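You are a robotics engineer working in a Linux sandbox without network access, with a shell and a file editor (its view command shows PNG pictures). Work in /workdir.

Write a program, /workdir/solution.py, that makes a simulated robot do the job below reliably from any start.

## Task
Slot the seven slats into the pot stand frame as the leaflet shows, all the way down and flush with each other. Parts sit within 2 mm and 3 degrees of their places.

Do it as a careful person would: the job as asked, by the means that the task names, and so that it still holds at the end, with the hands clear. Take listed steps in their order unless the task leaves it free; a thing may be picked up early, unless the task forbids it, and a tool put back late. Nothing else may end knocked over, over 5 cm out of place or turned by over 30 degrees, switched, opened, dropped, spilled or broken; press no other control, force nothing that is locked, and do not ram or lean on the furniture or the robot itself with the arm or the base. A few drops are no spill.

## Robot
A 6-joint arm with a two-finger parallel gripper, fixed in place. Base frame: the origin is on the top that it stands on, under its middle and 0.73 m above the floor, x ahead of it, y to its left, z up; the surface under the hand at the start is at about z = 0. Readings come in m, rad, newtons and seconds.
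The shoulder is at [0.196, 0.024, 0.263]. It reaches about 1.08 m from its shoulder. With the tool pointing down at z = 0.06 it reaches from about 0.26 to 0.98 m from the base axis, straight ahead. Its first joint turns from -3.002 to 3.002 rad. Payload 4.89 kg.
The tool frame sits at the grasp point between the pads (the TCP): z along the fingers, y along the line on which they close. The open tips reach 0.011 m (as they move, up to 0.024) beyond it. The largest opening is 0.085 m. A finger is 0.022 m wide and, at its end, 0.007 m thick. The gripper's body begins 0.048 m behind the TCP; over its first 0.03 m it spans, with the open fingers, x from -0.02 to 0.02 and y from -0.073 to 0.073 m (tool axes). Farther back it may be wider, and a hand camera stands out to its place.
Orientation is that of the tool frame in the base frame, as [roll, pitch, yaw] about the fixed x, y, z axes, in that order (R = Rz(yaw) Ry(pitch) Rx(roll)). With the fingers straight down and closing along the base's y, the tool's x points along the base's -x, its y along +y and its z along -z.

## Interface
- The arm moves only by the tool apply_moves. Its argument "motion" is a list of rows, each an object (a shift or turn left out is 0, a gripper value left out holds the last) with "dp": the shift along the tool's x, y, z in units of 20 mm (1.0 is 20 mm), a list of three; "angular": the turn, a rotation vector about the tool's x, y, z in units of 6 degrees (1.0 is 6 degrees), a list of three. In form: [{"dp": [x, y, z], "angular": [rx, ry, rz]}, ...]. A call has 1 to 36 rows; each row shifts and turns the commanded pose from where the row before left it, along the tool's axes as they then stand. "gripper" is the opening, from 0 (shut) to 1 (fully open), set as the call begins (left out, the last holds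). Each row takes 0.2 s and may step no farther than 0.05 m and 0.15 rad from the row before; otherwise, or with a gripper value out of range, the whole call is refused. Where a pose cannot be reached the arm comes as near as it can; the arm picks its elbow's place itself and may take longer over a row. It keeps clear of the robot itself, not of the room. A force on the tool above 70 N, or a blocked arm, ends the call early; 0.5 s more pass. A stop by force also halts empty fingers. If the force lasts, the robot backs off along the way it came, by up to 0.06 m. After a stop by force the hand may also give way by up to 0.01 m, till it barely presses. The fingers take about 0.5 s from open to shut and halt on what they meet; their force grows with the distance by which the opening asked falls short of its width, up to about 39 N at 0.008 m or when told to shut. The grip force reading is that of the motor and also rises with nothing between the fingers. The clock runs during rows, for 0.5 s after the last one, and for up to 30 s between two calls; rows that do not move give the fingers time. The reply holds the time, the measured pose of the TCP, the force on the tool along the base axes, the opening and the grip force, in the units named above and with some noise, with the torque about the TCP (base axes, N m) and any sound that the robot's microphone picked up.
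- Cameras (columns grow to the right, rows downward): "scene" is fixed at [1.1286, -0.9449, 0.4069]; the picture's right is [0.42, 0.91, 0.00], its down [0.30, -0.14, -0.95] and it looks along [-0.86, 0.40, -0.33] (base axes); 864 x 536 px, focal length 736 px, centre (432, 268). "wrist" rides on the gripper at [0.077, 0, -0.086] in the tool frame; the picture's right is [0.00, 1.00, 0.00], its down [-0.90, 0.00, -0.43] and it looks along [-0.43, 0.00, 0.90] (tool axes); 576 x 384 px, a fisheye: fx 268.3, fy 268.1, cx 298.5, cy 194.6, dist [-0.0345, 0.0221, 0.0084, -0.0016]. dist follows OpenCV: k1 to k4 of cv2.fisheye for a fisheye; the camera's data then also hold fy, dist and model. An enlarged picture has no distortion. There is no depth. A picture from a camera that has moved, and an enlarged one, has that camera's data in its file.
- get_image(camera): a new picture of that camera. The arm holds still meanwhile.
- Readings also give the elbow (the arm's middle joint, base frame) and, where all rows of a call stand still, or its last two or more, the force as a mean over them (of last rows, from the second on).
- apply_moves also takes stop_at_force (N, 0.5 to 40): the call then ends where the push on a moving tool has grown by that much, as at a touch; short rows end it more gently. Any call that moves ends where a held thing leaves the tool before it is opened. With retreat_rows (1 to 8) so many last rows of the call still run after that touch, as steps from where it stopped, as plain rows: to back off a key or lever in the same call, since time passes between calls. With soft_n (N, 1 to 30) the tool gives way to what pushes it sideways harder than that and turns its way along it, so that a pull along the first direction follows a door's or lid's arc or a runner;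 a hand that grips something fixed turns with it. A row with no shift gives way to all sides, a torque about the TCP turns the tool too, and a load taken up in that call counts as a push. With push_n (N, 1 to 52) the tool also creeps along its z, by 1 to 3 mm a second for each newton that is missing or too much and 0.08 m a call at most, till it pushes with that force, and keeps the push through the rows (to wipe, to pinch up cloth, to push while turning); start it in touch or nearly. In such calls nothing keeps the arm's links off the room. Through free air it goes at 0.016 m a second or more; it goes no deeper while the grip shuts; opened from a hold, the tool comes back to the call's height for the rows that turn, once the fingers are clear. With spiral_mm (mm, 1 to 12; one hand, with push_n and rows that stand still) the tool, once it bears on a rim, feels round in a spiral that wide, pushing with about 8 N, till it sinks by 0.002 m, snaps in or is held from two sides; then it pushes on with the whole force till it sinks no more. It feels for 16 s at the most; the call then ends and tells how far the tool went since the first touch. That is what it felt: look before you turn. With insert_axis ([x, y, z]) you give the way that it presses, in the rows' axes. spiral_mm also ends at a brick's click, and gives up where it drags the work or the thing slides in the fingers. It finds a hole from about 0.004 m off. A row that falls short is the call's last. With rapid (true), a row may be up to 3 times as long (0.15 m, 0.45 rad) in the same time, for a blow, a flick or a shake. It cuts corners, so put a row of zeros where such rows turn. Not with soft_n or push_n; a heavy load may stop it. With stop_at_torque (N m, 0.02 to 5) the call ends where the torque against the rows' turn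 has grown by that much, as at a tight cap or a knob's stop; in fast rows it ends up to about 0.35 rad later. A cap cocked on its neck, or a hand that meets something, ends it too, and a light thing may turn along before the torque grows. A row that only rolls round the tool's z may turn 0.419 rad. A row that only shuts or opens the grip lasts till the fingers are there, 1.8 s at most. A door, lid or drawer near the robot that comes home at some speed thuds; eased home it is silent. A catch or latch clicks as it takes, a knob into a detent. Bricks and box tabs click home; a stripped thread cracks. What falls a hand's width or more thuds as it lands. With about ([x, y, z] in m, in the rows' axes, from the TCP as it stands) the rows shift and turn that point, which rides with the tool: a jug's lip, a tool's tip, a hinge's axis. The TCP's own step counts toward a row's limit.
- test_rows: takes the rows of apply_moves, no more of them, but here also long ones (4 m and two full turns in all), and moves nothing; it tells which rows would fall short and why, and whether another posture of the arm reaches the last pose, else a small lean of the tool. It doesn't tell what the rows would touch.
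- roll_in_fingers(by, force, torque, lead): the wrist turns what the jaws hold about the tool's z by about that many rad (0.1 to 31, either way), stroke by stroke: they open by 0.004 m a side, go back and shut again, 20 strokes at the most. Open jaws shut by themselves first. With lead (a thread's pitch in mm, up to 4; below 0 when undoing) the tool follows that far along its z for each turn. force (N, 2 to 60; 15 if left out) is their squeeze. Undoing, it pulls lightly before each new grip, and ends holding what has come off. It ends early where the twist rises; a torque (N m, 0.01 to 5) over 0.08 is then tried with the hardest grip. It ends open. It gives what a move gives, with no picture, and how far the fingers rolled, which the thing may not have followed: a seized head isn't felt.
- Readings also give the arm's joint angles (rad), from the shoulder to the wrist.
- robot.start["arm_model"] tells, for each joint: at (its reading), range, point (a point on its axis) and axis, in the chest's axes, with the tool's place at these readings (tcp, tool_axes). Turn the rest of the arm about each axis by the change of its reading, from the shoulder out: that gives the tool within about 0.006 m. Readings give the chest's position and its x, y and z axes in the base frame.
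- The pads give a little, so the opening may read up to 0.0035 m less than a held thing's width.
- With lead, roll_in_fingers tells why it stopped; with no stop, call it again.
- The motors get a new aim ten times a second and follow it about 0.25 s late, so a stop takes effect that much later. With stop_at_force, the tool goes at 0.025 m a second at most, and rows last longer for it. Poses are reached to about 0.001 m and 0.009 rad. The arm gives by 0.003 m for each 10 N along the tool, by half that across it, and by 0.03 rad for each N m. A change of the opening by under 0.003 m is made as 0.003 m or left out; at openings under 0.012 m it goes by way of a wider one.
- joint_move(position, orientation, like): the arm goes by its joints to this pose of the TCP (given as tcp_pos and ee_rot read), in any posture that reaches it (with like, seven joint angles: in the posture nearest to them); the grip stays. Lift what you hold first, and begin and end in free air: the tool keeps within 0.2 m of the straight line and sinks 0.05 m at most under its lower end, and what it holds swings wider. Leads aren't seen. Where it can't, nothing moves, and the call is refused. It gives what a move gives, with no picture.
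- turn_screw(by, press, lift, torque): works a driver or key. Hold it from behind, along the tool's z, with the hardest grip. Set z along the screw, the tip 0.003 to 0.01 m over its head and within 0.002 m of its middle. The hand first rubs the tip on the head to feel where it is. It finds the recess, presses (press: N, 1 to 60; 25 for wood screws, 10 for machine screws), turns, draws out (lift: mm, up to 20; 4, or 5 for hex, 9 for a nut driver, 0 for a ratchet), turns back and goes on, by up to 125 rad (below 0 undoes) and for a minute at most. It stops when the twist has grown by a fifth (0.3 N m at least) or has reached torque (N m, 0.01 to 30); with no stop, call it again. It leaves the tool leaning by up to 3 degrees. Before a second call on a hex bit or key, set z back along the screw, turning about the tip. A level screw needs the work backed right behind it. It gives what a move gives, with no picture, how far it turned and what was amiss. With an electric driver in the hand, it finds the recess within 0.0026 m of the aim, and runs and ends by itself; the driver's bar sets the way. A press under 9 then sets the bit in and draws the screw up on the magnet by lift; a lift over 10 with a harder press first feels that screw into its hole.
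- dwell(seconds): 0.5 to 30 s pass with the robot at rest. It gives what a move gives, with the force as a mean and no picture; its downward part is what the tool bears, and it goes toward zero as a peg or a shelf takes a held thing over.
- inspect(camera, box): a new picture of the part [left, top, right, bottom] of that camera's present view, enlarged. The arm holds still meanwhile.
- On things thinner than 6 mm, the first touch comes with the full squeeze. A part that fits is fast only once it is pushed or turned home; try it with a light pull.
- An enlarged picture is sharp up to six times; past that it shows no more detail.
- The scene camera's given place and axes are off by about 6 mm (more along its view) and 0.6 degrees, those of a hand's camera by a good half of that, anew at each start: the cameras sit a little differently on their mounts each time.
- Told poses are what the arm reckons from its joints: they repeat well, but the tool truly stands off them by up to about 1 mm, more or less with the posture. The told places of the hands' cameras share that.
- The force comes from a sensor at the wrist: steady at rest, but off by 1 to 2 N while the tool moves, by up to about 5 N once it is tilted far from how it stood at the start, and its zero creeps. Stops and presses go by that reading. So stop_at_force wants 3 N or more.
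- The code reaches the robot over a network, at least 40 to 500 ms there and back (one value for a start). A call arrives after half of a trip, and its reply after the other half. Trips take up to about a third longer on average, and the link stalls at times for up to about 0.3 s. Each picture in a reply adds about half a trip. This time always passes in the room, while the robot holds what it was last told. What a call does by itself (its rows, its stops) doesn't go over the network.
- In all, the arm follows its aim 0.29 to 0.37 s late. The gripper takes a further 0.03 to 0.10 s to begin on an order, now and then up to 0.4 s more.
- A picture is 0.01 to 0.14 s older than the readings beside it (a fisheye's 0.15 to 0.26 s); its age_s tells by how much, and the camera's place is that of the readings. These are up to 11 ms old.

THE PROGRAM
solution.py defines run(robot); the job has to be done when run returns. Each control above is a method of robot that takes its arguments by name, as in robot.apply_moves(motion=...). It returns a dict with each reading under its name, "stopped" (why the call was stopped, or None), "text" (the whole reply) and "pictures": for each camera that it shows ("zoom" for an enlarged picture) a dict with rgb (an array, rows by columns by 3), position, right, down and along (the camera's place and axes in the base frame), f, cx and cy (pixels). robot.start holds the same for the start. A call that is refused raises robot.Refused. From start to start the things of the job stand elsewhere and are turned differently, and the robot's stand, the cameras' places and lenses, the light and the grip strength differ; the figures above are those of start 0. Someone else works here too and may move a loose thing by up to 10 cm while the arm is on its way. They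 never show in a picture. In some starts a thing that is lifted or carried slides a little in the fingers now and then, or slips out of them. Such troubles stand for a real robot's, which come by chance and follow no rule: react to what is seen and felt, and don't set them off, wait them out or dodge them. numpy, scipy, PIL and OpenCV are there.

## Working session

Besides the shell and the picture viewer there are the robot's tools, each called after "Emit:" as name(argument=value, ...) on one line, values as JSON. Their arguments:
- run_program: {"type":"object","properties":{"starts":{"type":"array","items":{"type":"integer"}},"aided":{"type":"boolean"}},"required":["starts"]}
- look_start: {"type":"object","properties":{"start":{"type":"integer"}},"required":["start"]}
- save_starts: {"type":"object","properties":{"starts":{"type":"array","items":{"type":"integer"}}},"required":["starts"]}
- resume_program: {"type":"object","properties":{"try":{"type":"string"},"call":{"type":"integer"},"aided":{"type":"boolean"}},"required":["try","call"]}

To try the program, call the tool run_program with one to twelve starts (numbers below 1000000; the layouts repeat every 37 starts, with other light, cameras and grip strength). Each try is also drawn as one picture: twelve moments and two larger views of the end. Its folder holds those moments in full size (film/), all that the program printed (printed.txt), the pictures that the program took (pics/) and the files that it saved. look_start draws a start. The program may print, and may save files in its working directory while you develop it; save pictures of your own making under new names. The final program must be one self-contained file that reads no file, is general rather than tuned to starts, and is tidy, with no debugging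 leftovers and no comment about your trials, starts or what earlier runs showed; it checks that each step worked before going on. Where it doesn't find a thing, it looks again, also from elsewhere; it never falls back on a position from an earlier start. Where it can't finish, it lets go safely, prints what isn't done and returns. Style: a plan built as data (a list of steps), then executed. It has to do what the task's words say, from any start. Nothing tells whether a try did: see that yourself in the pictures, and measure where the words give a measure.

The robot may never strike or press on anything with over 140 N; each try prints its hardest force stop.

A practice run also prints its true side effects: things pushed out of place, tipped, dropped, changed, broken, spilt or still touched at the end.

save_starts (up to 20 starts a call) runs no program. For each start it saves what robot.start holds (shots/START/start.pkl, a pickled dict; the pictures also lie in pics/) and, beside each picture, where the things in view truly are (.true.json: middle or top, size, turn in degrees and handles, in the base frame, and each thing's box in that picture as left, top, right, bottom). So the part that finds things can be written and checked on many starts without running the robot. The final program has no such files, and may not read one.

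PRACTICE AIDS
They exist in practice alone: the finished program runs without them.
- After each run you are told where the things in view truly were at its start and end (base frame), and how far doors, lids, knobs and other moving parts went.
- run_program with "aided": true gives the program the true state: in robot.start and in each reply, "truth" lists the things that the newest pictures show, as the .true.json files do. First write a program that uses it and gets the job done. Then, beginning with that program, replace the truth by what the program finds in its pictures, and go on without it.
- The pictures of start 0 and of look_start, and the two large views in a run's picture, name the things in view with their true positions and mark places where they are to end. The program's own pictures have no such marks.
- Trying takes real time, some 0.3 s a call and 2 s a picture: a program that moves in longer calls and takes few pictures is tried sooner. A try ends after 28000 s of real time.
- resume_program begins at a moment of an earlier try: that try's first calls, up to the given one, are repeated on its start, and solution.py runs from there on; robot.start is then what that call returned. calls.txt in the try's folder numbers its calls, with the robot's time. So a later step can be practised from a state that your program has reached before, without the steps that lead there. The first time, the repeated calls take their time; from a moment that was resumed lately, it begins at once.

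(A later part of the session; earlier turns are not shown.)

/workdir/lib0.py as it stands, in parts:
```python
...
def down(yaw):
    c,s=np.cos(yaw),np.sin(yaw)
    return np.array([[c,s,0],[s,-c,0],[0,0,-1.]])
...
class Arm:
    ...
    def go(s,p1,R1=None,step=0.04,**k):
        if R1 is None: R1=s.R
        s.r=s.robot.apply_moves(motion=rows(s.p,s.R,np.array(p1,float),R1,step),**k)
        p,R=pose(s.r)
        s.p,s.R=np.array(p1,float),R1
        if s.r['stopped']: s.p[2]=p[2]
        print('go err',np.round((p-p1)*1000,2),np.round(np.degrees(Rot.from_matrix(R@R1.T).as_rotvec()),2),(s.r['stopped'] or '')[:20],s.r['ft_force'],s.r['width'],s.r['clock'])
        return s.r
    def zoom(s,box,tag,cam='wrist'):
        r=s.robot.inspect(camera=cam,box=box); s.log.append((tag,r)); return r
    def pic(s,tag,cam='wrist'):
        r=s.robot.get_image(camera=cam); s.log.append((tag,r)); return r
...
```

Emit:
run_program(starts=[1,3], aided=true)

```text
start 1: the program ran to its end; ended at 73 s after 53 calls; force stops 0; side effects: none; picture: runs/007_start1/film.png
truly, at the start (base frame, m): pot stand frame middle [0.246, -0.618, 0.01], turned -126.0 degrees; long pale slat middle [0.34, -0.745, 0.01], turned -150.0 degrees; long red slat middle [0.481, -0.639, 0.01], turned -171.0 degrees; long pale slat middle [0.475, -0.767, 0.01], turned -134.0 degrees; short red slat middle [0.28, -0.343, 0.01], turned 143.0 degrees; short pale slat middle [0.534, -0.501, 0.01], turned 110.0 degrees; short pale slat middle [0.185, -0.436, 0.01], turned -143.0 degrees; short red slat middle [0.162, -0.521, 0.01], turned -138.0 degrees
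truly, at the end (base frame, m): pot stand frame middle [0.246, -0.618, 0.01], turned -126.0 degrees; long pale slat middle [0.34, -0.745, 0.01], turned -150.0 degrees; long red slat middle [0.481, -0.639, 0.01], turned -171.0 degrees; long pale slat middle [0.475, -0.767, 0.01], turned -134.0 degrees; short red slat middle [0.28, -0.343, 0.01], turned 143.0 degrees; short pale slat middle [0.534, -0.501, 0.01], turned 110.0 degrees; short pale slat middle [0.185, -0.436, 0.01], turned -143.0 degrees; short red slat middle [0.212, -0.475, 0.01], turned -138.0 degrees; yellow network plug middle [0.063, -0.352, 0.007], turned -135.0 degrees; blue network plug middle [0.145, -0.256, 0.007], turned -135.0 degrees; black round plug middle [0.04, -0.21, 0.007], turned -135.0 degrees; white usb plug middle [-0.018, -0.211, 0.007], turned -135.0 degrees; pot stand leaflet middle [0.111, -0.795, 0.133], turned 135.0 degrees
go err [-0.1 -0.2  0.1] [-0.06 -0.   -0.  ]  [0.1, 0.8, 1.2] 0.0853 1.1
go err [-1.2  0.3 -0.2] [ 0.23 -0.06 -0.18]  [0.8, 1.3, 0.2] 0.0853 4.2
go err [-0.5  0.5 -0.6] [ 0.15  0.02 -0.13]  [0.4, 1.1, 0.8] 0.0853 6.5
go err [-0.6  0.4 -0.2] [ 0.15  0.02 -0.13]  [0.5, 1.0, 1.0] 0.0853 7.7
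go err [-0.6  0.2  0.1] [ 0.15  0.02 -0.13]  [0.1, 0.5, 0.3] 0.0853 10.7
go err [-0.7  0.1  0.3] [ 0.15  0.02 -0.13]  [-0.1, 0.7, 0.2] 0.0853 12.0
go err [-0.6  0.  -0.4] [-0.02 -0.09 -0.17]  [0.8, 0.8, -0.3] 0.0853 16.0
go err [-0.6  0.  -0.6] [-0.02 -0.09 -0.11]  [0.8, 0.7, -0.3] 0.0853 17.3
go err [-0.7  0.3  0.4] [ 0.02  0.01 -0.1 ]  [0.2, 1.0, 1.2] 0.0853 21.4
go err [-0.7  0.3  0.5] [0.02 0.01 0.01]  [0.1, 0.8, 1.4] 0.0853 22.6
go err [-0.8  0.1  0.3] [ 0.06 -0.06 -0.32]  [0.7, 0.7, -0.2] 0.0853 26.8
go err [-0.8  0.2 -0.1] [ 0.15  0.02 -0.21]  [0.6, 0.7, -0.1] 0.0853 28.0
go err [-0.4  0.1 -0.3] [ 0.23 -0.06 -0.21]  [0.0, 1.0, 0.5] 0.0853 30.9
go err [-0.3  0.   0. ] [ 0.15  0.02 -0.21]  [-0.1, 0.9, 0.3] 0.0853 32.1
go err [-0.9  0.  -0.7] [ 0.23  0.07 -0.11]  [0.1, 1.1, 0.2] 0.0853 37.0
go err [-1.  -0.2 -0.4] [ 0.15 -0.01 -0.22]  [0.6, 1.0, 0.5] 0.0853 38.5
go err [-0.88 -0.14  0.  ] [ 0.15 -0.01 -0.22]  [0.1, 1.1, 0.1] 0.0853 40.6
go err [-0.78  0.06  0.1 ] [ 0.15 -0.01 -0.22]  [0.0, 1.1, 0.0] 0.0853 41.8
go err [-0.47  0.47 -0.1 ] [ 0.06  0.07 -0.22]  [0.9, 0.4, 0.0] 0.0853 44.1
go err [-0.4  -0.17  0.  ] [ 0.03 -0.27 -0.21]  [0.1, 0.9, 0.0] 0.0853 47.7
go err [-0.3  -0.27 -0.4 ] [ 0.07 -0.23 -0.32]  [0.6, 1.5, -0.1] 0.0853 49.2
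go err [-0.3  -0.37 -0.1 ] [ 0.07 -0.23 -0.32]  [0.5, 1.3, -0.2] 0.0853 50.4
go err [-0.1  -0.37  0.1 ] [-0.05 -0.19 -0.32]  [0.9, 1.1, 0.2] 0.0853 53.3
go err [0.5 0.8 0. ] [ 0.1  -0.06 -0.29]  [-0.1, 0.1, 0.4] 0.0853 57.0
go err [ 0.   0.5 -0.6] [ 0.23  0.05 -0.23]  [0.5, 0.1, 0.4] 0.0853 58.4
go err [ 0.16  0.92 -0.7 ] [ 0.07  0.06 -0.23]  [0.5, 0.9, 0.9] 0.0853 60.5
go err [ 0.26  0.92 -0.8 ] [-0.06  0.1  -0.23]  [0.4, 0.6, 0.6] 0.0853 61.7
go err [ 0.84  1.4  -0.8 ] [-0.14  0.19 -0.23]  [0.3, 1.5, 0.4] 0.0853 64.0
go err [ 0.5   0.94 -0.4 ] [-0.23 -0.08 -0.28]  [0.9, 0.8, 0.3] 0.0853 67.6
go err [ 0.7   0.84 -0.6 ] [-0.07 -0.09 -0.39]  [0.7, 1.0, 0.0] 0.0853 69.1
go err [ 0.7   0.74 -0.2 ] [-0.23 -0.08 -0.39]  [0.4, 1.1, 0.5] 0.0853 70.3
go err [0.7  0.74 0.1 ] [-0.23 -0.08 -0.39]  [0.1, 1.2, 0.2] 0.0853 73.2

start 3: the program ran to its end; ended at 47 s after 53 calls; force stops 0; side effects: none; picture: runs/007_start3/film.png
truly, at the start (base frame, m): pot stand frame middle [0.197, -0.713, 0.01], turned 133.0 degrees; long pale slat middle [0.504, -0.7, 0.01], turned 177.0 degrees; long red slat middle [0.395, -0.85, 0.01], turned -133.0 degrees; long pale slat middle [0.408, -0.528, 0.01], turned 153.0 degrees; short red slat middle [0.106, -0.517, 0.01], turned 61.0 degrees; short pale slat middle [0.158, -0.556, 0.01], turned -120.0 degrees; short pale slat middle [0.27, -0.561, 0.01], turned -117.0 degrees; short red slat middle [0.345, -0.618, 0.01], turned -112.0 degrees; blue network plug middle [0.075, -0.326, 0.007], turned -135.0 degrees
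truly, at the end (base frame, m): pot stand frame middle [0.197, -0.713, 0.01], turned 133.0 degrees; long pale slat middle [0.504, -0.7, 0.01], turned 177.0 degrees; long red slat middle [0.395, -0.85, 0.01], turned -133.0 degrees; long pale slat middle [0.408, -0.528, 0.01], turned 153.0 degrees; short red slat middle [0.106, -0.517, 0.01], turned 61.0 degrees; short pale slat middle [0.158, -0.556, 0.01], turned -120.0 degrees; short pale slat middle [0.27, -0.561, 0.01], turned -117.0 degrees; short red slat middle [0.345, -0.618, 0.01], turned -112.0 degrees; pot stand leaflet middle [0.047, -0.855, 0.133], turned 136.0 degrees; yellow network plug middle [-0.007, -0.422, 0.007], turned -135.0 degrees; blue network plug middle [0.075, -0.326, 0.007], turned -135.0 degrees
 -0.1, 0.1] 0.0851 4.6
go err [-0.1  0.2  0.2] [-0.15 -0.02  0.33]  [0.1, -0.2, 1.1] 0.0851 6.0
go err [0.  0.2 0.5] [-0.15 -0.02  0.33]  [0.2, -0.3, 1.1] 0.0851 6.9
go err [0.2 0.  0.2] [-0.15 -0.02  0.33]  [0.1, -0.3, 1.0] 0.0851 8.5
go err [0.2 0.  0.6] [-0.15 -0.02  0.33]  [0.2, -0.1, 0.9] 0.0851 9.4
go err [ 0.2 -0.7  0.3] [ 0.06 -0.23 -0.  ]  [0.3, -0.2, 0.3] 0.0851 12.1
go err [ 0.2 -0.6  0.1] [-0.02 -0.09  0.  ]  [0.5, -0.3, 0.1] 0.0851 13.0
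go err [ 0.   0.  -0.1] [ 0.03  0.01 -0.1 ]  [0.4, 0.0, 1.1] 0.0851 15.8
go err [ 0.1  0.  -0.1] [ 0.03  0.01 -0.16]  [0.3, 0.0, 0.8] 0.0851 16.7
go err [ 0.3 -0.2  0.2] [-0.23  0.06 -0.21]  [0.3, 0.2, -0.3] 0.0851 19.4
go err [ 0.2 -0.2  0.1] [-0.23  0.06 -0.09]  [0.3, 0.1, -0.1] 0.0851 20.3
go err [ 0.4 -0.2 -0.4] [ 0.11  0.06 -0.09]  [0.4, 0.0, 0.8] 0.0851 21.9
go err [ 0.4 -0.2  0.1] [ 0.02 -0.02 -0.09]  [0.2, -0.3, 0.9] 0.0851 22.8
go err [-164.1 -143.3    7.5] [ -0.32  -0.23 126.04]  [-0.4, -0.4, 0.2] 0.0851 24.9
go err [-164.1 -143.7    7.5] [ -0.32  -0.23 126.04]  [0.1, 0.5, 0.9] 0.0851 26.0
go err [-169.7 -135.1    7.1] [ -0.32  -0.23 126.04]  [0.0, -0.6, 1.0] 0.0851 27.2
go err [-169.8 -135.2    7.4] [ -0.32  -0.23 126.04]  [0.2, -0.6, 1.1] 0.0851 28.1
go err [ -89.99 -246.86    7.6 ] [ -0.24  -0.35 126.04]  [0.2, 0.0, 0.0] 0.0851 29.5
go err [-112.79 -291.21    7.6 ] [ 4.2000e-01 -7.0000e-02 -1.4396e+02]  [0.1, 0.5, -0.1] 0.0851 30.4
go err [-112.39 -291.21    7.5 ] [ 4.2000e-01 -7.0000e-02 -1.4396e+02]  [0.0, -0.6, 1.0] 0.0851 31.6
go err [-112.29 -291.11    7.6 ] [ 4.2000e-01 -7.0000e-02 -1.4396e+02]  [0.0, -0.5, 1.2] 0.0851 32.5
go err [-112.59 -291.41    8.  ] [   0.39   -0.22 -143.96]  [0.5, -0.3, 0.0] 0.0851 34.0
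go err [-172.3   23.6    7.2] [   0.76   -0.58 -143.91]  [0.4, -0.5, 0.5] 0.0851 35.7
go err [-171.    23.8    7.6] [   0.78   -0.28 -143.91]  [0.0, -0.7, 1.1] 0.0851 36.8
go err [-167.9    68.39    7.6 ] [   0.41   -0.18 -143.92]  [0.1, -0.7, 0.9] 0.0851 38.0
go err [-167.9    68.39    7.6 ] [   0.26   -0.17 -143.92]  [0.2, -0.6, 1.0] 0.0851 38.9
go err [-178.04  -78.2     7.6 ] [ 1.2000e-01 -1.0000e-02 -1.4392e+02]  [0.2, -0.1, 0.0] 0.0851 40.3
go err [-83.58 -84.43   7.5 ] [   0.37   -0.15 -143.79]  [0.3, -0.3, 0.9] 0.0851 43.6
go err [-83.38 -84.63   7.1 ] [   0.37   -0.15 -143.91]  [0.4, -0.2, 0.9] 0.0851 44.7
go err [-83.48 -84.73   7.2 ] [   0.37   -0.15 -143.91]  [0.5, -0.3, 0.6] 0.0851 45.6
go err [-83.48 -84.63   8.  ] [   0.36   -0.3  -143.91]  [-0.2, -0.2, 0.0] 0.0851 47.2
```

```bash
cd /workdir; python3 -c "
import pickle,numpy as np,cv2
L=pickle.load(open('runs/007_start3/log.pkl','rb'))
print([(t,r['joint angles'][-1]) for t,r in L if 'joint angles' in r], L[0][1].keys())
L=pickle.load(open('runs/007_start1/log.pkl','rb'))
ims=[r['pictures']['zoom']['rgb'][...,::-1] for t,r in L if t in('endtop','endside')]+[r['pictures']['zoom']['rgb'][...,::-1] for t,r in L if t=='calz'][:2]
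print([r['pictures']['zoom']['f'] for t,r in L if t in('endtop','endside','calz')])
cv2.imwrite('/workdir/viz/a.png',np.vstack([np.hstack(ims[:3]),np.hstack(ims[3:])]))
"; tail -5 runs/007_start3/calls.txt
```

```text
[] dict_keys(['stopped', 'text', 'taken', 'truth', 'pictures'])
[429.1, 429.1, 429.1, 429.1, 429.1, 429.1, 1247.4, 985.6, 1247.4, 985.6]
49 44.7 s apply_moves
50 45.6 s apply_moves
51 45.7 s inspect
52 45.8 s get_image
53 47.2 s apply_moves
```

View /workdir/viz/a.png

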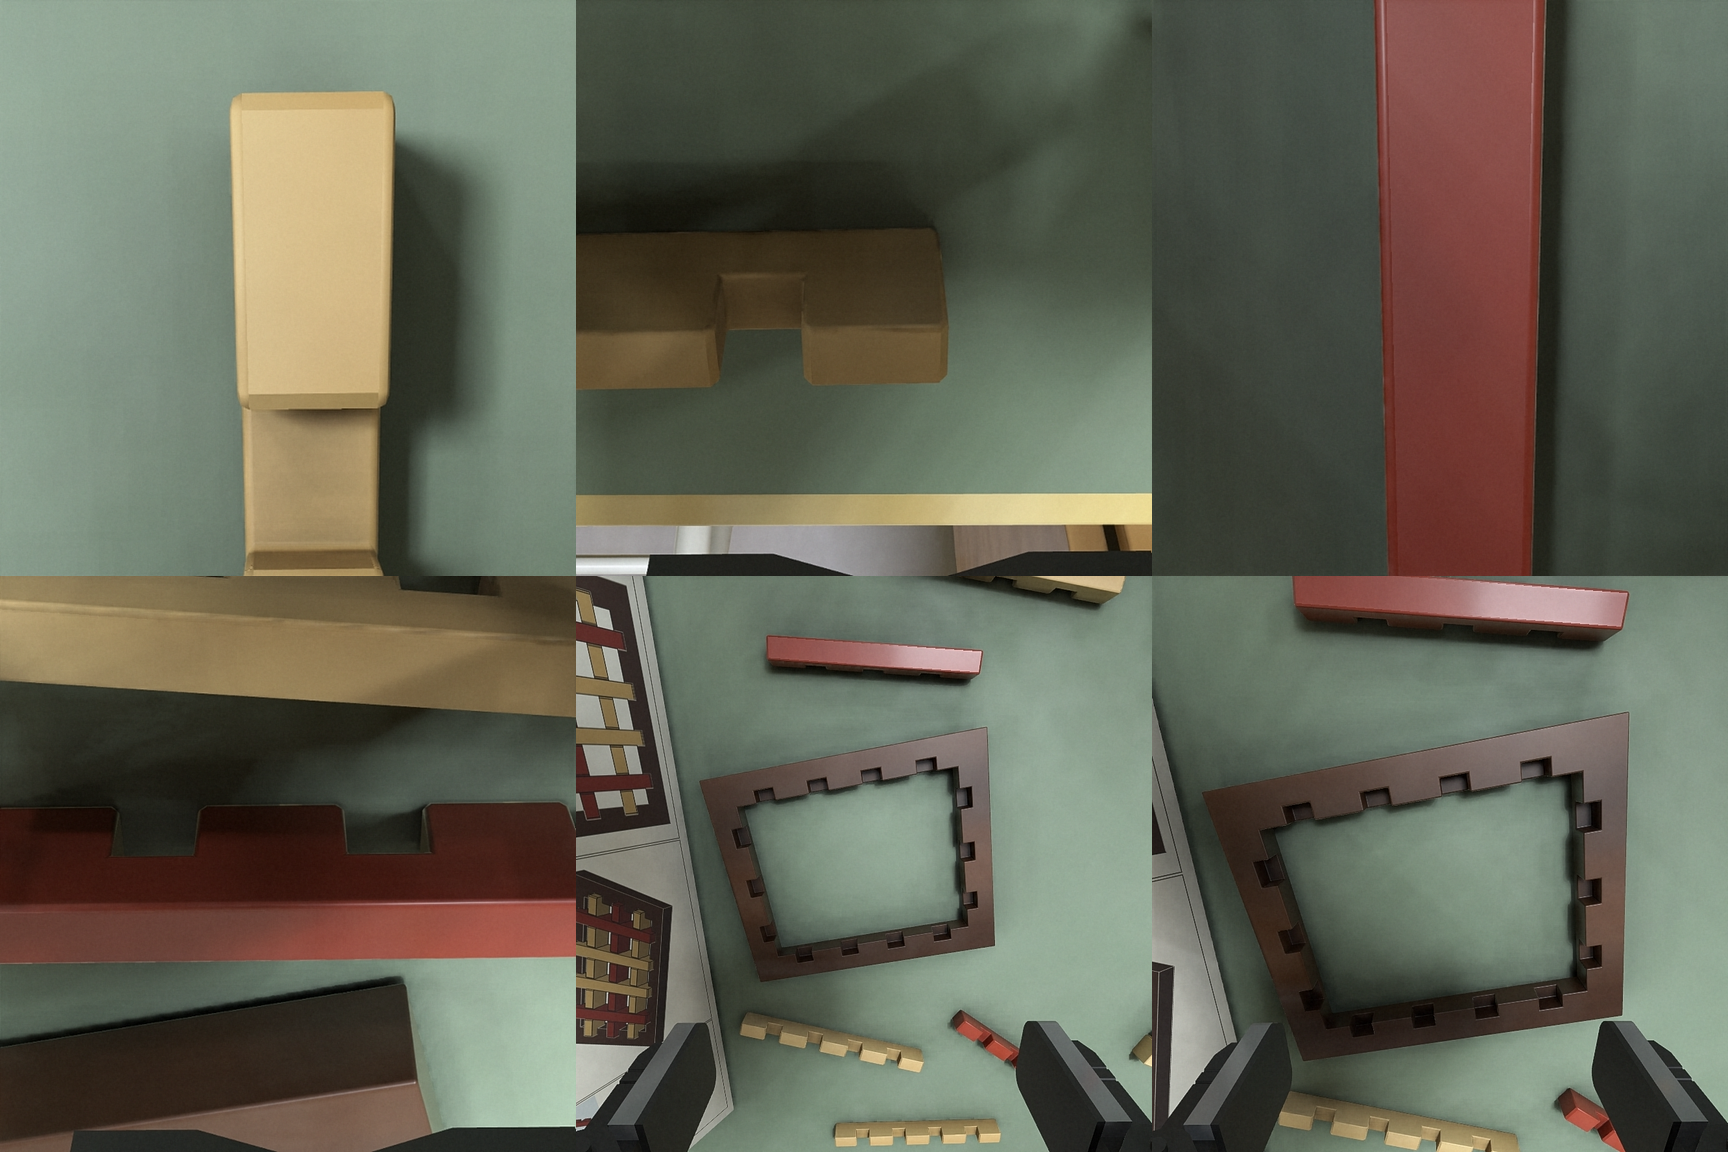

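```bash
cd /workdir; cat > col.py <<'EOF'
import pickle,json,numpy as np,cv2
np.set_printoptions(suppress=True,precision=2,linewidth=200)
def proj(p,X):
    c=(X-p['position'])@np.array([p['right'],p['down'],p['along']]).T
    if 'dist' in p:
        r=np.hypot(c[:,0],c[:,1]); th=np.arctan2(r,c[:,2]); k=p['dist']
        d=th*(1+k[0]*th**2+k[1]*th**4+k[2]*th**6+k[3]*th**8)/r
        return np.c_[p['f']*c[:,0]*d+p['cx'],p['fy']*c[:,1]*d+p['cy']]
    return c[:,:2]/c[:,2:]*p['f']+[p['cx'],p['cy']]
for s in range(0,37):
    d=pickle.load(open(f'shots/{s}/start.pkl','rb'))
    out=''
    for cam in ('scene','wrist'):
        im=cv2.GaussianBlur(d['pictures'][cam]['rgb'].astype(np.float32),(0,0),1)+4
        u=np.log(im[...,0]/im[...,1]); v=np.log(im[...,2]/im[...,1])
        m=(u<-0.04)&(v<0.15)&(im[...,1]>40)
        H,a,b=np.histogram2d(u[m],v[m],bins=[np.arange(-.7,0,.02),np.arange(-.5,.2,.02)])
        H=cv2.GaussianBlur(H,(0,0),1); i,j=np.unravel_index(H.argmax(),H.shape)
        near=(abs(u-a[i])<.06)&(abs(v-b[j])<.06)
        out+=f' {cam} u {a[i]+.01:.2f} v {b[j]+.01:.2f} G {np.median(im[...,1][near]):.0f} frac {near.mean():.2f} f {d["pictures"][cam]["f"]} c {d["pictures"][cam]["cx"]},{d["pictures"][cam]["cy"]}|'
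    from scipy.spatial.transform import Rotation as Rot
    R=Rot.from_euler('xyz',d['ee_rot']).as_matrix(); w=d['pictures']['wrist']
    print(s,out,R.T@(w['position']-d['tcp_pos'])*1000,R.T@w['along'],w['rgb'].shape[:2])
EOF
python3 col.py
```

```text
0  scene u -0.11 v -0.11 G 145 frac 0.26 f 736.3 c 432.0,268.0| wrist u -0.11 v -0.13 G 133 frac 0.42 f 268.3 c 298.5,194.6| [ 77.07   0.18 -86.65] [-0.43  0.    0.9 ] (384, 576)
1  scene u -0.13 v -0.13 G 127 frac 0.17 f 736.3 c 432.0,268.0| wrist u -0.13 v -0.13 G 152 frac 0.30 f 268.3 c 298.5,194.6| [ 77.5   -0.31 -86.8 ] [-0.43 -0.    0.9 ] (384, 576)
2  scene u -0.11 v -0.15 G 138 frac 0.22 f 714.9 c 432.0,268.0| wrist u -0.11 v -0.17 G 134 frac 0.32 f 268.3 c 298.5,194.6| [ 76.9    0.58 -87.2 ] [-0.43 -0.    0.9 ] (384, 576)
3  scene u -0.15 v -0.15 G 145 frac 0.25 f 736.3 c 432.0,268.0| wrist u -0.17 v -0.15 G 147 frac 0.27 f 268.3 c 298.5,194.6| [ 76.2   -0.01 -86.9 ] [-0.43  0.    0.9 ] (384, 576)
4  scene u -0.07 v -0.25 G 125 frac 0.16 f 736.3 c 432.0,268.0| wrist u -0.09 v -0.21 G 146 frac 0.36 f 268.3 c 298.5,194.6| [ 77.2   0.2 -86.8] [-0.43 -0.    0.9 ] (384, 576)
5  scene u -0.19 v -0.13 G 129 frac 0.28 f 736.3 c 432.0,268.0| wrist u -0.15 v -0.13 G 140 frac 0.35 f 268.3 c 298.5,194.6| [ 77.2   0.5 -86.9] [-0.43  0.    0.9 ] (384, 576)
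6  scene u -0.11 v -0.11 G 131 frac 0.26 f 736.3 c 432.0,268.0| wrist u -0.11 v -0.11 G 128 frac 0.30 f 268.3 c 298.5,194.6| [ 76.5   -0.46 -86.4 ] [-0.43  0.    0.9 ] (384, 576)
7  scene u -0.13 v -0.11 G 143 frac 0.28 f 733.7 c 432.0,268.0| wrist u -0.15 v -0.09 G 146 frac 0.36 f 268.3 c 298.5,194.6| [ 76.5   -0.06 -86.4 ] [-0.43 -0.    0.9 ] (384, 576)
8  scene u -0.11 v -0.09 G 163 frac 0.27 f 724.3 c 432.0,268.0| wrist u -0.13 v -0.13 G 138 frac 0.35 f 268.3 c 298.5,194.6| [ 76.9    0.43 -86.8 ] [-0.43  0.    0.9 ] (384, 576)
9  scene u -0.11 v -0.09 G 136 frac 0.25 f 736.3 c 432.0,268.0| wrist u -0.11 v -0.09 G 127 frac 0.07 f 268.3 c 298.5,194.6| [ 77.07  -0.49 -86.95] [-0.43 -0.    0.9 ] (384, 576)
10  scene u -0.11 v -0.11 G 133 frac 0.22 f 736.3 c 432.0,268.0| wrist u -0.11 v -0.13 G 139 frac 0.29 f 268.3 c 298.5,194.6| [ 76.7   0.4 -86.8] [-0.43  0.    0.9 ] (384, 576)
11  scene u -0.17 v -0.09 G 161 frac 0.26 f 736.3 c 432.0,268.0| wrist u -0.13 v -0.13 G 142 frac 0.39 f 268.3 c 298.5,194.6| [ 77.1   -0.19 -86.6 ] [-0.43 -0.    0.9 ] (384, 576)
12  scene u -0.11 v -0.11 G 186 frac 0.32 f 736.3 c 432.0,268.0| wrist u -0.07 v -0.15 G 137 frac 0.24 f 268.3 c 298.5,194.6| [ 76.    -0.08 -86.7 ] [-0.43  0.    0.9 ] (384, 576)
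13  scene u -0.11 v -0.15 G 144 frac 0.27 f 736.3 c 432.0,268.0| wrist u -0.15 v -0.13 G 168 frac 0.35 f 268.3 c 298.5,194.6| [ 76.6    0.68 -86.9 ] [-0.43 -0.    0.9 ] (384, 576)
14  scene u -0.13 v -0.15 G 153 frac 0.23 f 736.3 c 432.0,268.0| wrist u -0.15 v -0.17 G 128 frac 0.32 f 268.3 c 298.5,194.6| [ 77.2    0.68 -86.9 ] [-0.43 -0.    0.9 ] (384, 576)
15  scene u -0.15 v -0.15 G 148 frac 0.23 f 736.3 c 432.0,268.0| wrist u -0.13 v -0.19 G 134 frac 0.35 f 268.3 c 298.5,194.6| [ 77.1   -0.48 -87.1 ] [-0.43  0.    0.9 ] (384, 576)
16  scene u -0.15 v -0.11 G 139 frac 0.28 f 736.3 c 432.0,268.0| wrist u -0.17 v -0.09 G 127 frac 0.36 f 268.3 c 298.5,194.6| [ 76.97  -0.48 -86.55] [-0.43  0.    0.9 ] (384, 576)
17  scene u -0.13 v -0.15 G 142 frac 0.27 f 736.3 c 432.0,268.0| wrist u -0.09 v -0.13 G 164 frac 0.35 f 268.3 c 298.5,194.6| [ 76.6    0.66 -87.1 ] [-0.43 -0.    0.9 ] (384, 576)
18  scene u -0.11 v -0.13 G 157 frac 0.27 f 719.2 c 432.0,268.0| wrist u -0.07 v -0.15 G 174 frac 0.12 f 268.3 c 298.5,194.6| [ 77.33  -0.08 -86.75] [-0.43  0.    0.9 ] (384, 576)
19  scene u -0.09 v -0.11 G 147 frac 0.23 f 736.3 c 432.0,268.0| wrist u -0.15 v -0.09 G 177 frac 0.22 f 268.3 c 298.5,194.6| [ 77.1   -0.72 -86.9 ] [-0.43  0.    0.9 ] (384, 576)
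20  scene u -0.11 v -0.11 G 159 frac 0.24 f 736.3 c 432.0,268.0| wrist u -0.15 v -0.11 G 144 frac 0.27 f 268.3 c 298.5,194.6| [ 76.73   0.5  -87.05] [-0.43  0.    0.9 ] (384, 576)
21  scene u -0.19 v -0.05 G 129 frac 0.26 f 736.3 c 432.0,268.0| wrist u -0.13 v -0.09 G 170 frac 0.10 f 268.3 c 298.5,194.6| [ 76.97   0.02 -86.55] [-0.43 -0.    0.9 ] (384, 576)
22  scene u -0.11 v -0.17 G 147 frac 0.25 f 736.3 c 432.0,268.0| wrist u -0.11 v -0.17 G 183 frac 0.19 f 268.3 c 298.5,194.6| [ 77.3   0.4 -86.9] [-0.43  0.    0.9 ] (384, 576)
23  scene u -0.09 v -0.11 G 162 frac 0.25 f 736.3 c 432.0,268.0| wrist u -0.13 v -0.11 G 133 frac 0.31 f 268.3 c 298.5,194.6| [ 76.9    0.43 -86.9 ] [-0.43 -0.    0.9 ] (384, 576)
24  scene u -0.17 v -0.15 G 135 frac 0.25 f 736.3 c 432.0,268.0| wrist u -0.13 v -0.13 G 131 frac 0.39 f 268.3 c 298.5,194.6| [ 77.2   0.1 -87. ] [-0.43  0.    0.9 ] (384, 576)
25  scene u -0.17 v -0.11 G 151 frac 0.25 f 736.3 c 432.0,268.0| wrist u -0.13 v -0.13 G 158 frac 0.12 f 268.3 c 298.5,194.6| [ 76.7    0.11 -86.7 ] [-0.43  0.    0.9 ] (384, 576)
26  scene u -0.17 v -0.07 G 127 frac 0.21 f 736.3 c 432.0,268.0| wrist u -0.15 v -0.09 G 141 frac 0.31 f 268.3 c 298.5,194.6| [ 76.4    0.04 -86.7 ] [-0.43  0.    0.9 ] (384, 576)
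27  scene u -0.17 v -0.05 G 178 frac 0.24 f 736.3 c 432.0,268.0| wrist u -0.15 v -0.07 G 125 frac 0.48 f 268.3 c 298.5,194.6| [ 77.17  -0.57 -86.95] [-0.43  0.    0.9 ] (384, 576)
28  scene u -0.11 v -0.13 G 144 frac 0.24 f 736.3 c 432.0,268.0| wrist u -0.09 v -0.15 G 214 frac 0.28 f 268.3 c 298.5,194.6| [ 76.6  -0.3 -86.9] [-0.43 -0.    0.9 ] (384, 576)
29  scene u -0.15 v -0.09 G 172 frac 0.28 f 736.3 c 432.0,268.0| wrist u -0.13 v -0.11 G 172 frac 0.38 f 268.3 c 298.5,194.6| [ 76.     0.11 -86.8 ] [-0.43 -0.    0.9 ] (384, 576)
30  scene u -0.17 v -0.17 G 128 frac 0.27 f 736.3 c 432.0,268.0| wrist u -0.13 v -0.17 G 161 frac 0.36 f 268.3 c 298.5,194.6| [ 76.6   0.3 -86.9] [-0.43  0.    0.9 ] (384, 576)
31  scene u -0.17 v -0.11 G 147 frac 0.25 f 736.3 c 432.0,268.0| wrist u -0.17 v -0.13 G 152 frac 0.37 f 268.3 c 298.5,194.6| [ 76.6   0.8 -86.6] [-0.43 -0.    0.9 ] (384, 576)
32  scene u -0.17 v -0.07 G 144 frac 0.29 f 672.8 c 432.0,268.0| wrist u -0.19 v -0.09 G 156 frac 0.39 f 268.3 c 298.5,194.6| [ 76.9    0.12 -86.6 ] [-0.43  0.    0.9 ] (384, 576)
33  scene u -0.11 v -0.15 G 125 frac 0.29 f 736.3 c 432.0,268.0| wrist u -0.07 v -0.15 G 135 frac 0.49 f 268.3 c 298.5,194.6| [ 77.2   0.3 -87. ] [-0.43 -0.    0.9 ] (384, 576)
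34  scene u -0.17 v -0.09 G 133 frac 0.22 f 736.3 c 432.0,268.0| wrist u -0.13 v -0.09 G 132 frac 0.29 f 268.3 c 298.5,194.6| [ 76.94  -0.46 -87.23] [-0.43 -0.    0.9 ] (384, 576)
35  scene u -0.11 v -0.13 G 156 frac 0.23 f 736.3 c 432.0,268.0| wrist u -0.11 v -0.15 G 163 frac 0.18 f 268.3 c 298.5,194.6| [ 76.67  -0.11 -86.65] [-0.43 -0.    0.9 ] (384, 576)
36  scene u -0.13 v -0.13 G 162 frac 0.21 f 736.3 c 432.0,268.0| wrist u -0.13 v -0.15 G 143 frac 0.24 f 268.3 c 298.5,194.6| [ 76.29  -0.11 -87.02] [-0.43 -0.    0.9 ] (384, 576)
```

```bash
cd /workdir; cat lib0.py > solution.py; cat >> solution.py <<'EOF'
Z={'dp':[0,0,0],'angular':[0,0,0]}
def run(robot):
    a=Arm(robot)
    f=np.array([0.314,-0.728,0.02]); R=down(np.radians(131))
    p0=f+[0,0,0.05]
    a.go(f+[0,0,0.2],R); a.go(p0)
    out=[]
    def rec(tag):
        a.go(a.p)
        r=a.r; z=a.zoom([150,10,450,310],tag); out.append((tag,a.p.copy(),a.R.copy(),r,z))
    for i in range(10): a.go(p0+[0.0003*i,0,0]); rec('x')
    for i in range(5): a.go(p0,down(np.radians(131+0.2*i))); rec('yaw')
    for i in range(8): a.go(p0-[0,0,0.003*i],R); rec('z')
    for box in ([220,30,380,190],[110,0,490,380],[200,20,400,220]):
        out.append(('box',a.p.copy(),a.R.copy(),a.r,a.zoom(box,'b')))
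    out.append(('box',a.p.copy(),a.R.copy(),a.r,a.pic('b')))
    pickle.dump(out,open('log.pkl','wb'))
EOF
```

```text
(no output)
```

Emit:
run_program(starts=[0], aided=true)

```text
start 0: the program ran to its end; ended at 88 s after 75 calls; force stops 0; side effects: none; picture: runs/008_start0/film.png
truly, at the start (base frame, m): pot stand frame middle [0.314, -0.728, 0.01], turned 131.0 degrees; long pale slat middle [0.449, -0.855, 0.01], turned -141.0 degrees; long red slat middle [0.463, -0.767, 0.01], turned -141.0 degrees; long pale slat middle [0.5, -0.878, 0.01], turned -136.0 degrees; short red slat middle [0.205, -0.599, 0.01], turned 34.0 degrees; short pale slat middle [0.172, -0.481, 0.01], turned 140.0 degrees; short pale slat middle [0.278, -0.401, 0.01], turned -51.0 degrees; short red slat middle [0.394, -0.578, 0.01], turned 87.0 degrees; yellow network plug middle [0.099, -0.458, 0.007], turned -135.0 degrees; blue network plug middle [0.181, -0.362, 0.007], turned -135.0 degrees; pot stand leaflet middle [0.115, -0.842, 0.133], turned 136.0 degrees; black round plug middle [0.075, -0.316, 0.007], turned -135.0 degrees
truly, at the end (base frame, m): pot stand frame middle [0.314, -0.728, 0.01], turned 131.0 degrees; long pale slat middle [0.449, -0.855, 0.01], turned -141.0 degrees; long red slat middle [0.463, -0.767, 0.01], turned -141.0 degrees; long pale slat middle [0.5, -0.878, 0.01], turned -136.0 degrees; short red slat middle [0.205, -0.599, 0.01], turned 34.0 degrees; short pale slat middle [0.172, -0.481, 0.01], turned 140.0 degrees; short pale slat middle [0.278, -0.401, 0.01], turned -51.0 degrees; short red slat middle [0.394, -0.578, 0.01], turned 87.0 degrees; pot stand leaflet middle [0.115, -0.842, 0.133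], turned 136.0 degrees; yellow network plug middle [0.099, -0.458, 0.007], turned -135.0 degrees; blue network plug middle [0.181, -0.362, 0.007], turned -135.0 degrees
-0.2, 0.3, 0.2] 0.0853 26.4
go err [-0.6  0.  -0.1] [-0.15 -0.01 -0.02]  [-0.1, 0.2, -0.1] 0.0853 27.8
go err [ 0.1 -0.4 -0.2] [-0.15 -0.01 -0.02]  [0.0, -0.1, 0.1] 0.0853 29.9
go err [ 0.1 -0.5 -0.1] [-0.15 -0.01 -0.02]  [-0.1, -0.2, -0.2] 0.0853 31.3
go err [-0.2 -0.5 -0.1] [-0.15 -0.01 -0.02]  [0.1, -0.2, 0.1] 0.0853 33.3
go err [-0.2 -0.5 -0.1] [-0.15 -0.01 -0.02]  [-0.1, -0.3, 0.1] 0.0853 34.7
go err [-0.5 -0.5 -0.1] [-0.15 -0.01 -0.02]  [0.3, -0.5, 0.2] 0.0853 36.8
go err [-0.5 -0.5 -0.1] [-0.15 -0.01 -0.02]  [0.5, -0.4, -0.1] 0.0853 38.1
go err [ 0.  -0.7  0. ] [-0.15 -0.01 -0.02]  [-0.3, -0.2, -0.3] 0.0853 40.2
go err [ 0.  -0.6 -0.1] [-0.15 -0.01 -0.02]  [-0.2, -0.2, -0.2] 0.0853 41.6
go err [ 0.  -0.6 -0.1] [-0.15 -0.01 -0.22]  [-0.1, -0.2, 0.0] 0.0853 43.7
go err [ 0.  -0.6 -0.1] [-0.15 -0.01 -0.22]  [-0.4, -0.2, -0.4] 0.0853 45.0
go err [ 0.  -0.6 -0.1] [-0.15 -0.01  0.09]  [-0.1, -0.1, -0.2] 0.0853 47.1
go err [ 0.  -0.6 -0.1] [-0.15 -0.01  0.09]  [0.0, -0.2, -0.1] 0.0853 48.5
go err [ 0.  -0.6 -0.1] [-0.15 -0.01 -0.11]  [-0.1, -0.3, 0.0] 0.0853 50.6
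go err [ 0.  -0.6 -0.1] [-0.15 -0.01 -0.11]  [-0.3, -0.2, 0.0] 0.0853 52.0
go err [ 0.  -0.6 -0.1] [-0.15 -0.01 -0.31]  [0.1, -0.1, -0.2] 0.0853 54.1
go err [ 0.  -0.6 -0.1] [-0.15 -0.01 -0.31]  [0.1, -0.3, -0.2] 0.0853 55.5
go err [ 0.  -0.7 -0.1] [-0.15 -0.01 -0.02]  [-0.1, -0.1, -0.4] 0.0853 57.6
go err [ 0.  -0.7 -0.1] [-0.15 -0.01 -0.02]  [-0.2, 0.0, 0.0] 0.0853 59.0
go err [ 0.1 -0.5 -0.3] [-0.07 -0.09 -0.02]  [0.0, -0.2, -0.1] 0.0853 61.1
go err [ 0.1 -0.5 -0.1] [-0.15 -0.01 -0.02]  [-0.2, -0.2, -0.2] 0.0853 62.4
go err [ 0.  -0.6 -0.3] [-0.15 -0.01 -0.02]  [0.1, -0.3, 0.2] 0.0853 64.6
go err [ 0.  -0.6 -0.2] [-0.15 -0.01 -0.02]  [0.3, -0.2, 0.2] 0.0853 66.0
go err [ 0.1 -0.5 -0.3] [-0.15 -0.01 -0.02]  [0.3, -0.2, 0.0] 0.0853 68.1
go err [ 0.  -0.5 -0.3] [-0.15 -0.01 -0.02]  [-0.2, -0.2, 0.2] 0.0853 69.5
go err [ 0.3 -0.5 -0.2] [-0.15 -0.01 -0.02]  [0.1, -0.3, 0.1] 0.0853 71.6
go err [ 0.3 -0.5 -0.2] [-0.15 -0.01 -0.02]  [0.1, -0.5, 0.2] 0.0853 72.9
go err [ 0.3 -0.7 -0.2] [-0.15 -0.01 -0.02]  [0.1, -0.4, 0.5] 0.0853 75.0
go err [ 0.3 -0.7 -0.3] [-0.15 -0.01 -0.02]  [0.0, -0.6, 0.5] 0.0853 76.4
go err [ 0.3 -0.5 -0.4] [-0.15 -0.01 -0.02]  [-0.3, -1.0, -0.1] 0.0853 78.5
go err [ 0.3 -0.4 -0.5] [-0.15 -0.01 -0.02]  [0.0, -0.4, -0.1] 0.0853 79.8
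go err [ 0.4 -0.6 -0.1] [-0.15 -0.01 -0.02]  [0.1, -0.4, -0.1] 0.0853 82.0
go err [ 0.4 -0.6 -0.1] [-0.15 -0.01 -0.02]  [0.3, -0.4, -0.2] 0.0853 83.3
```

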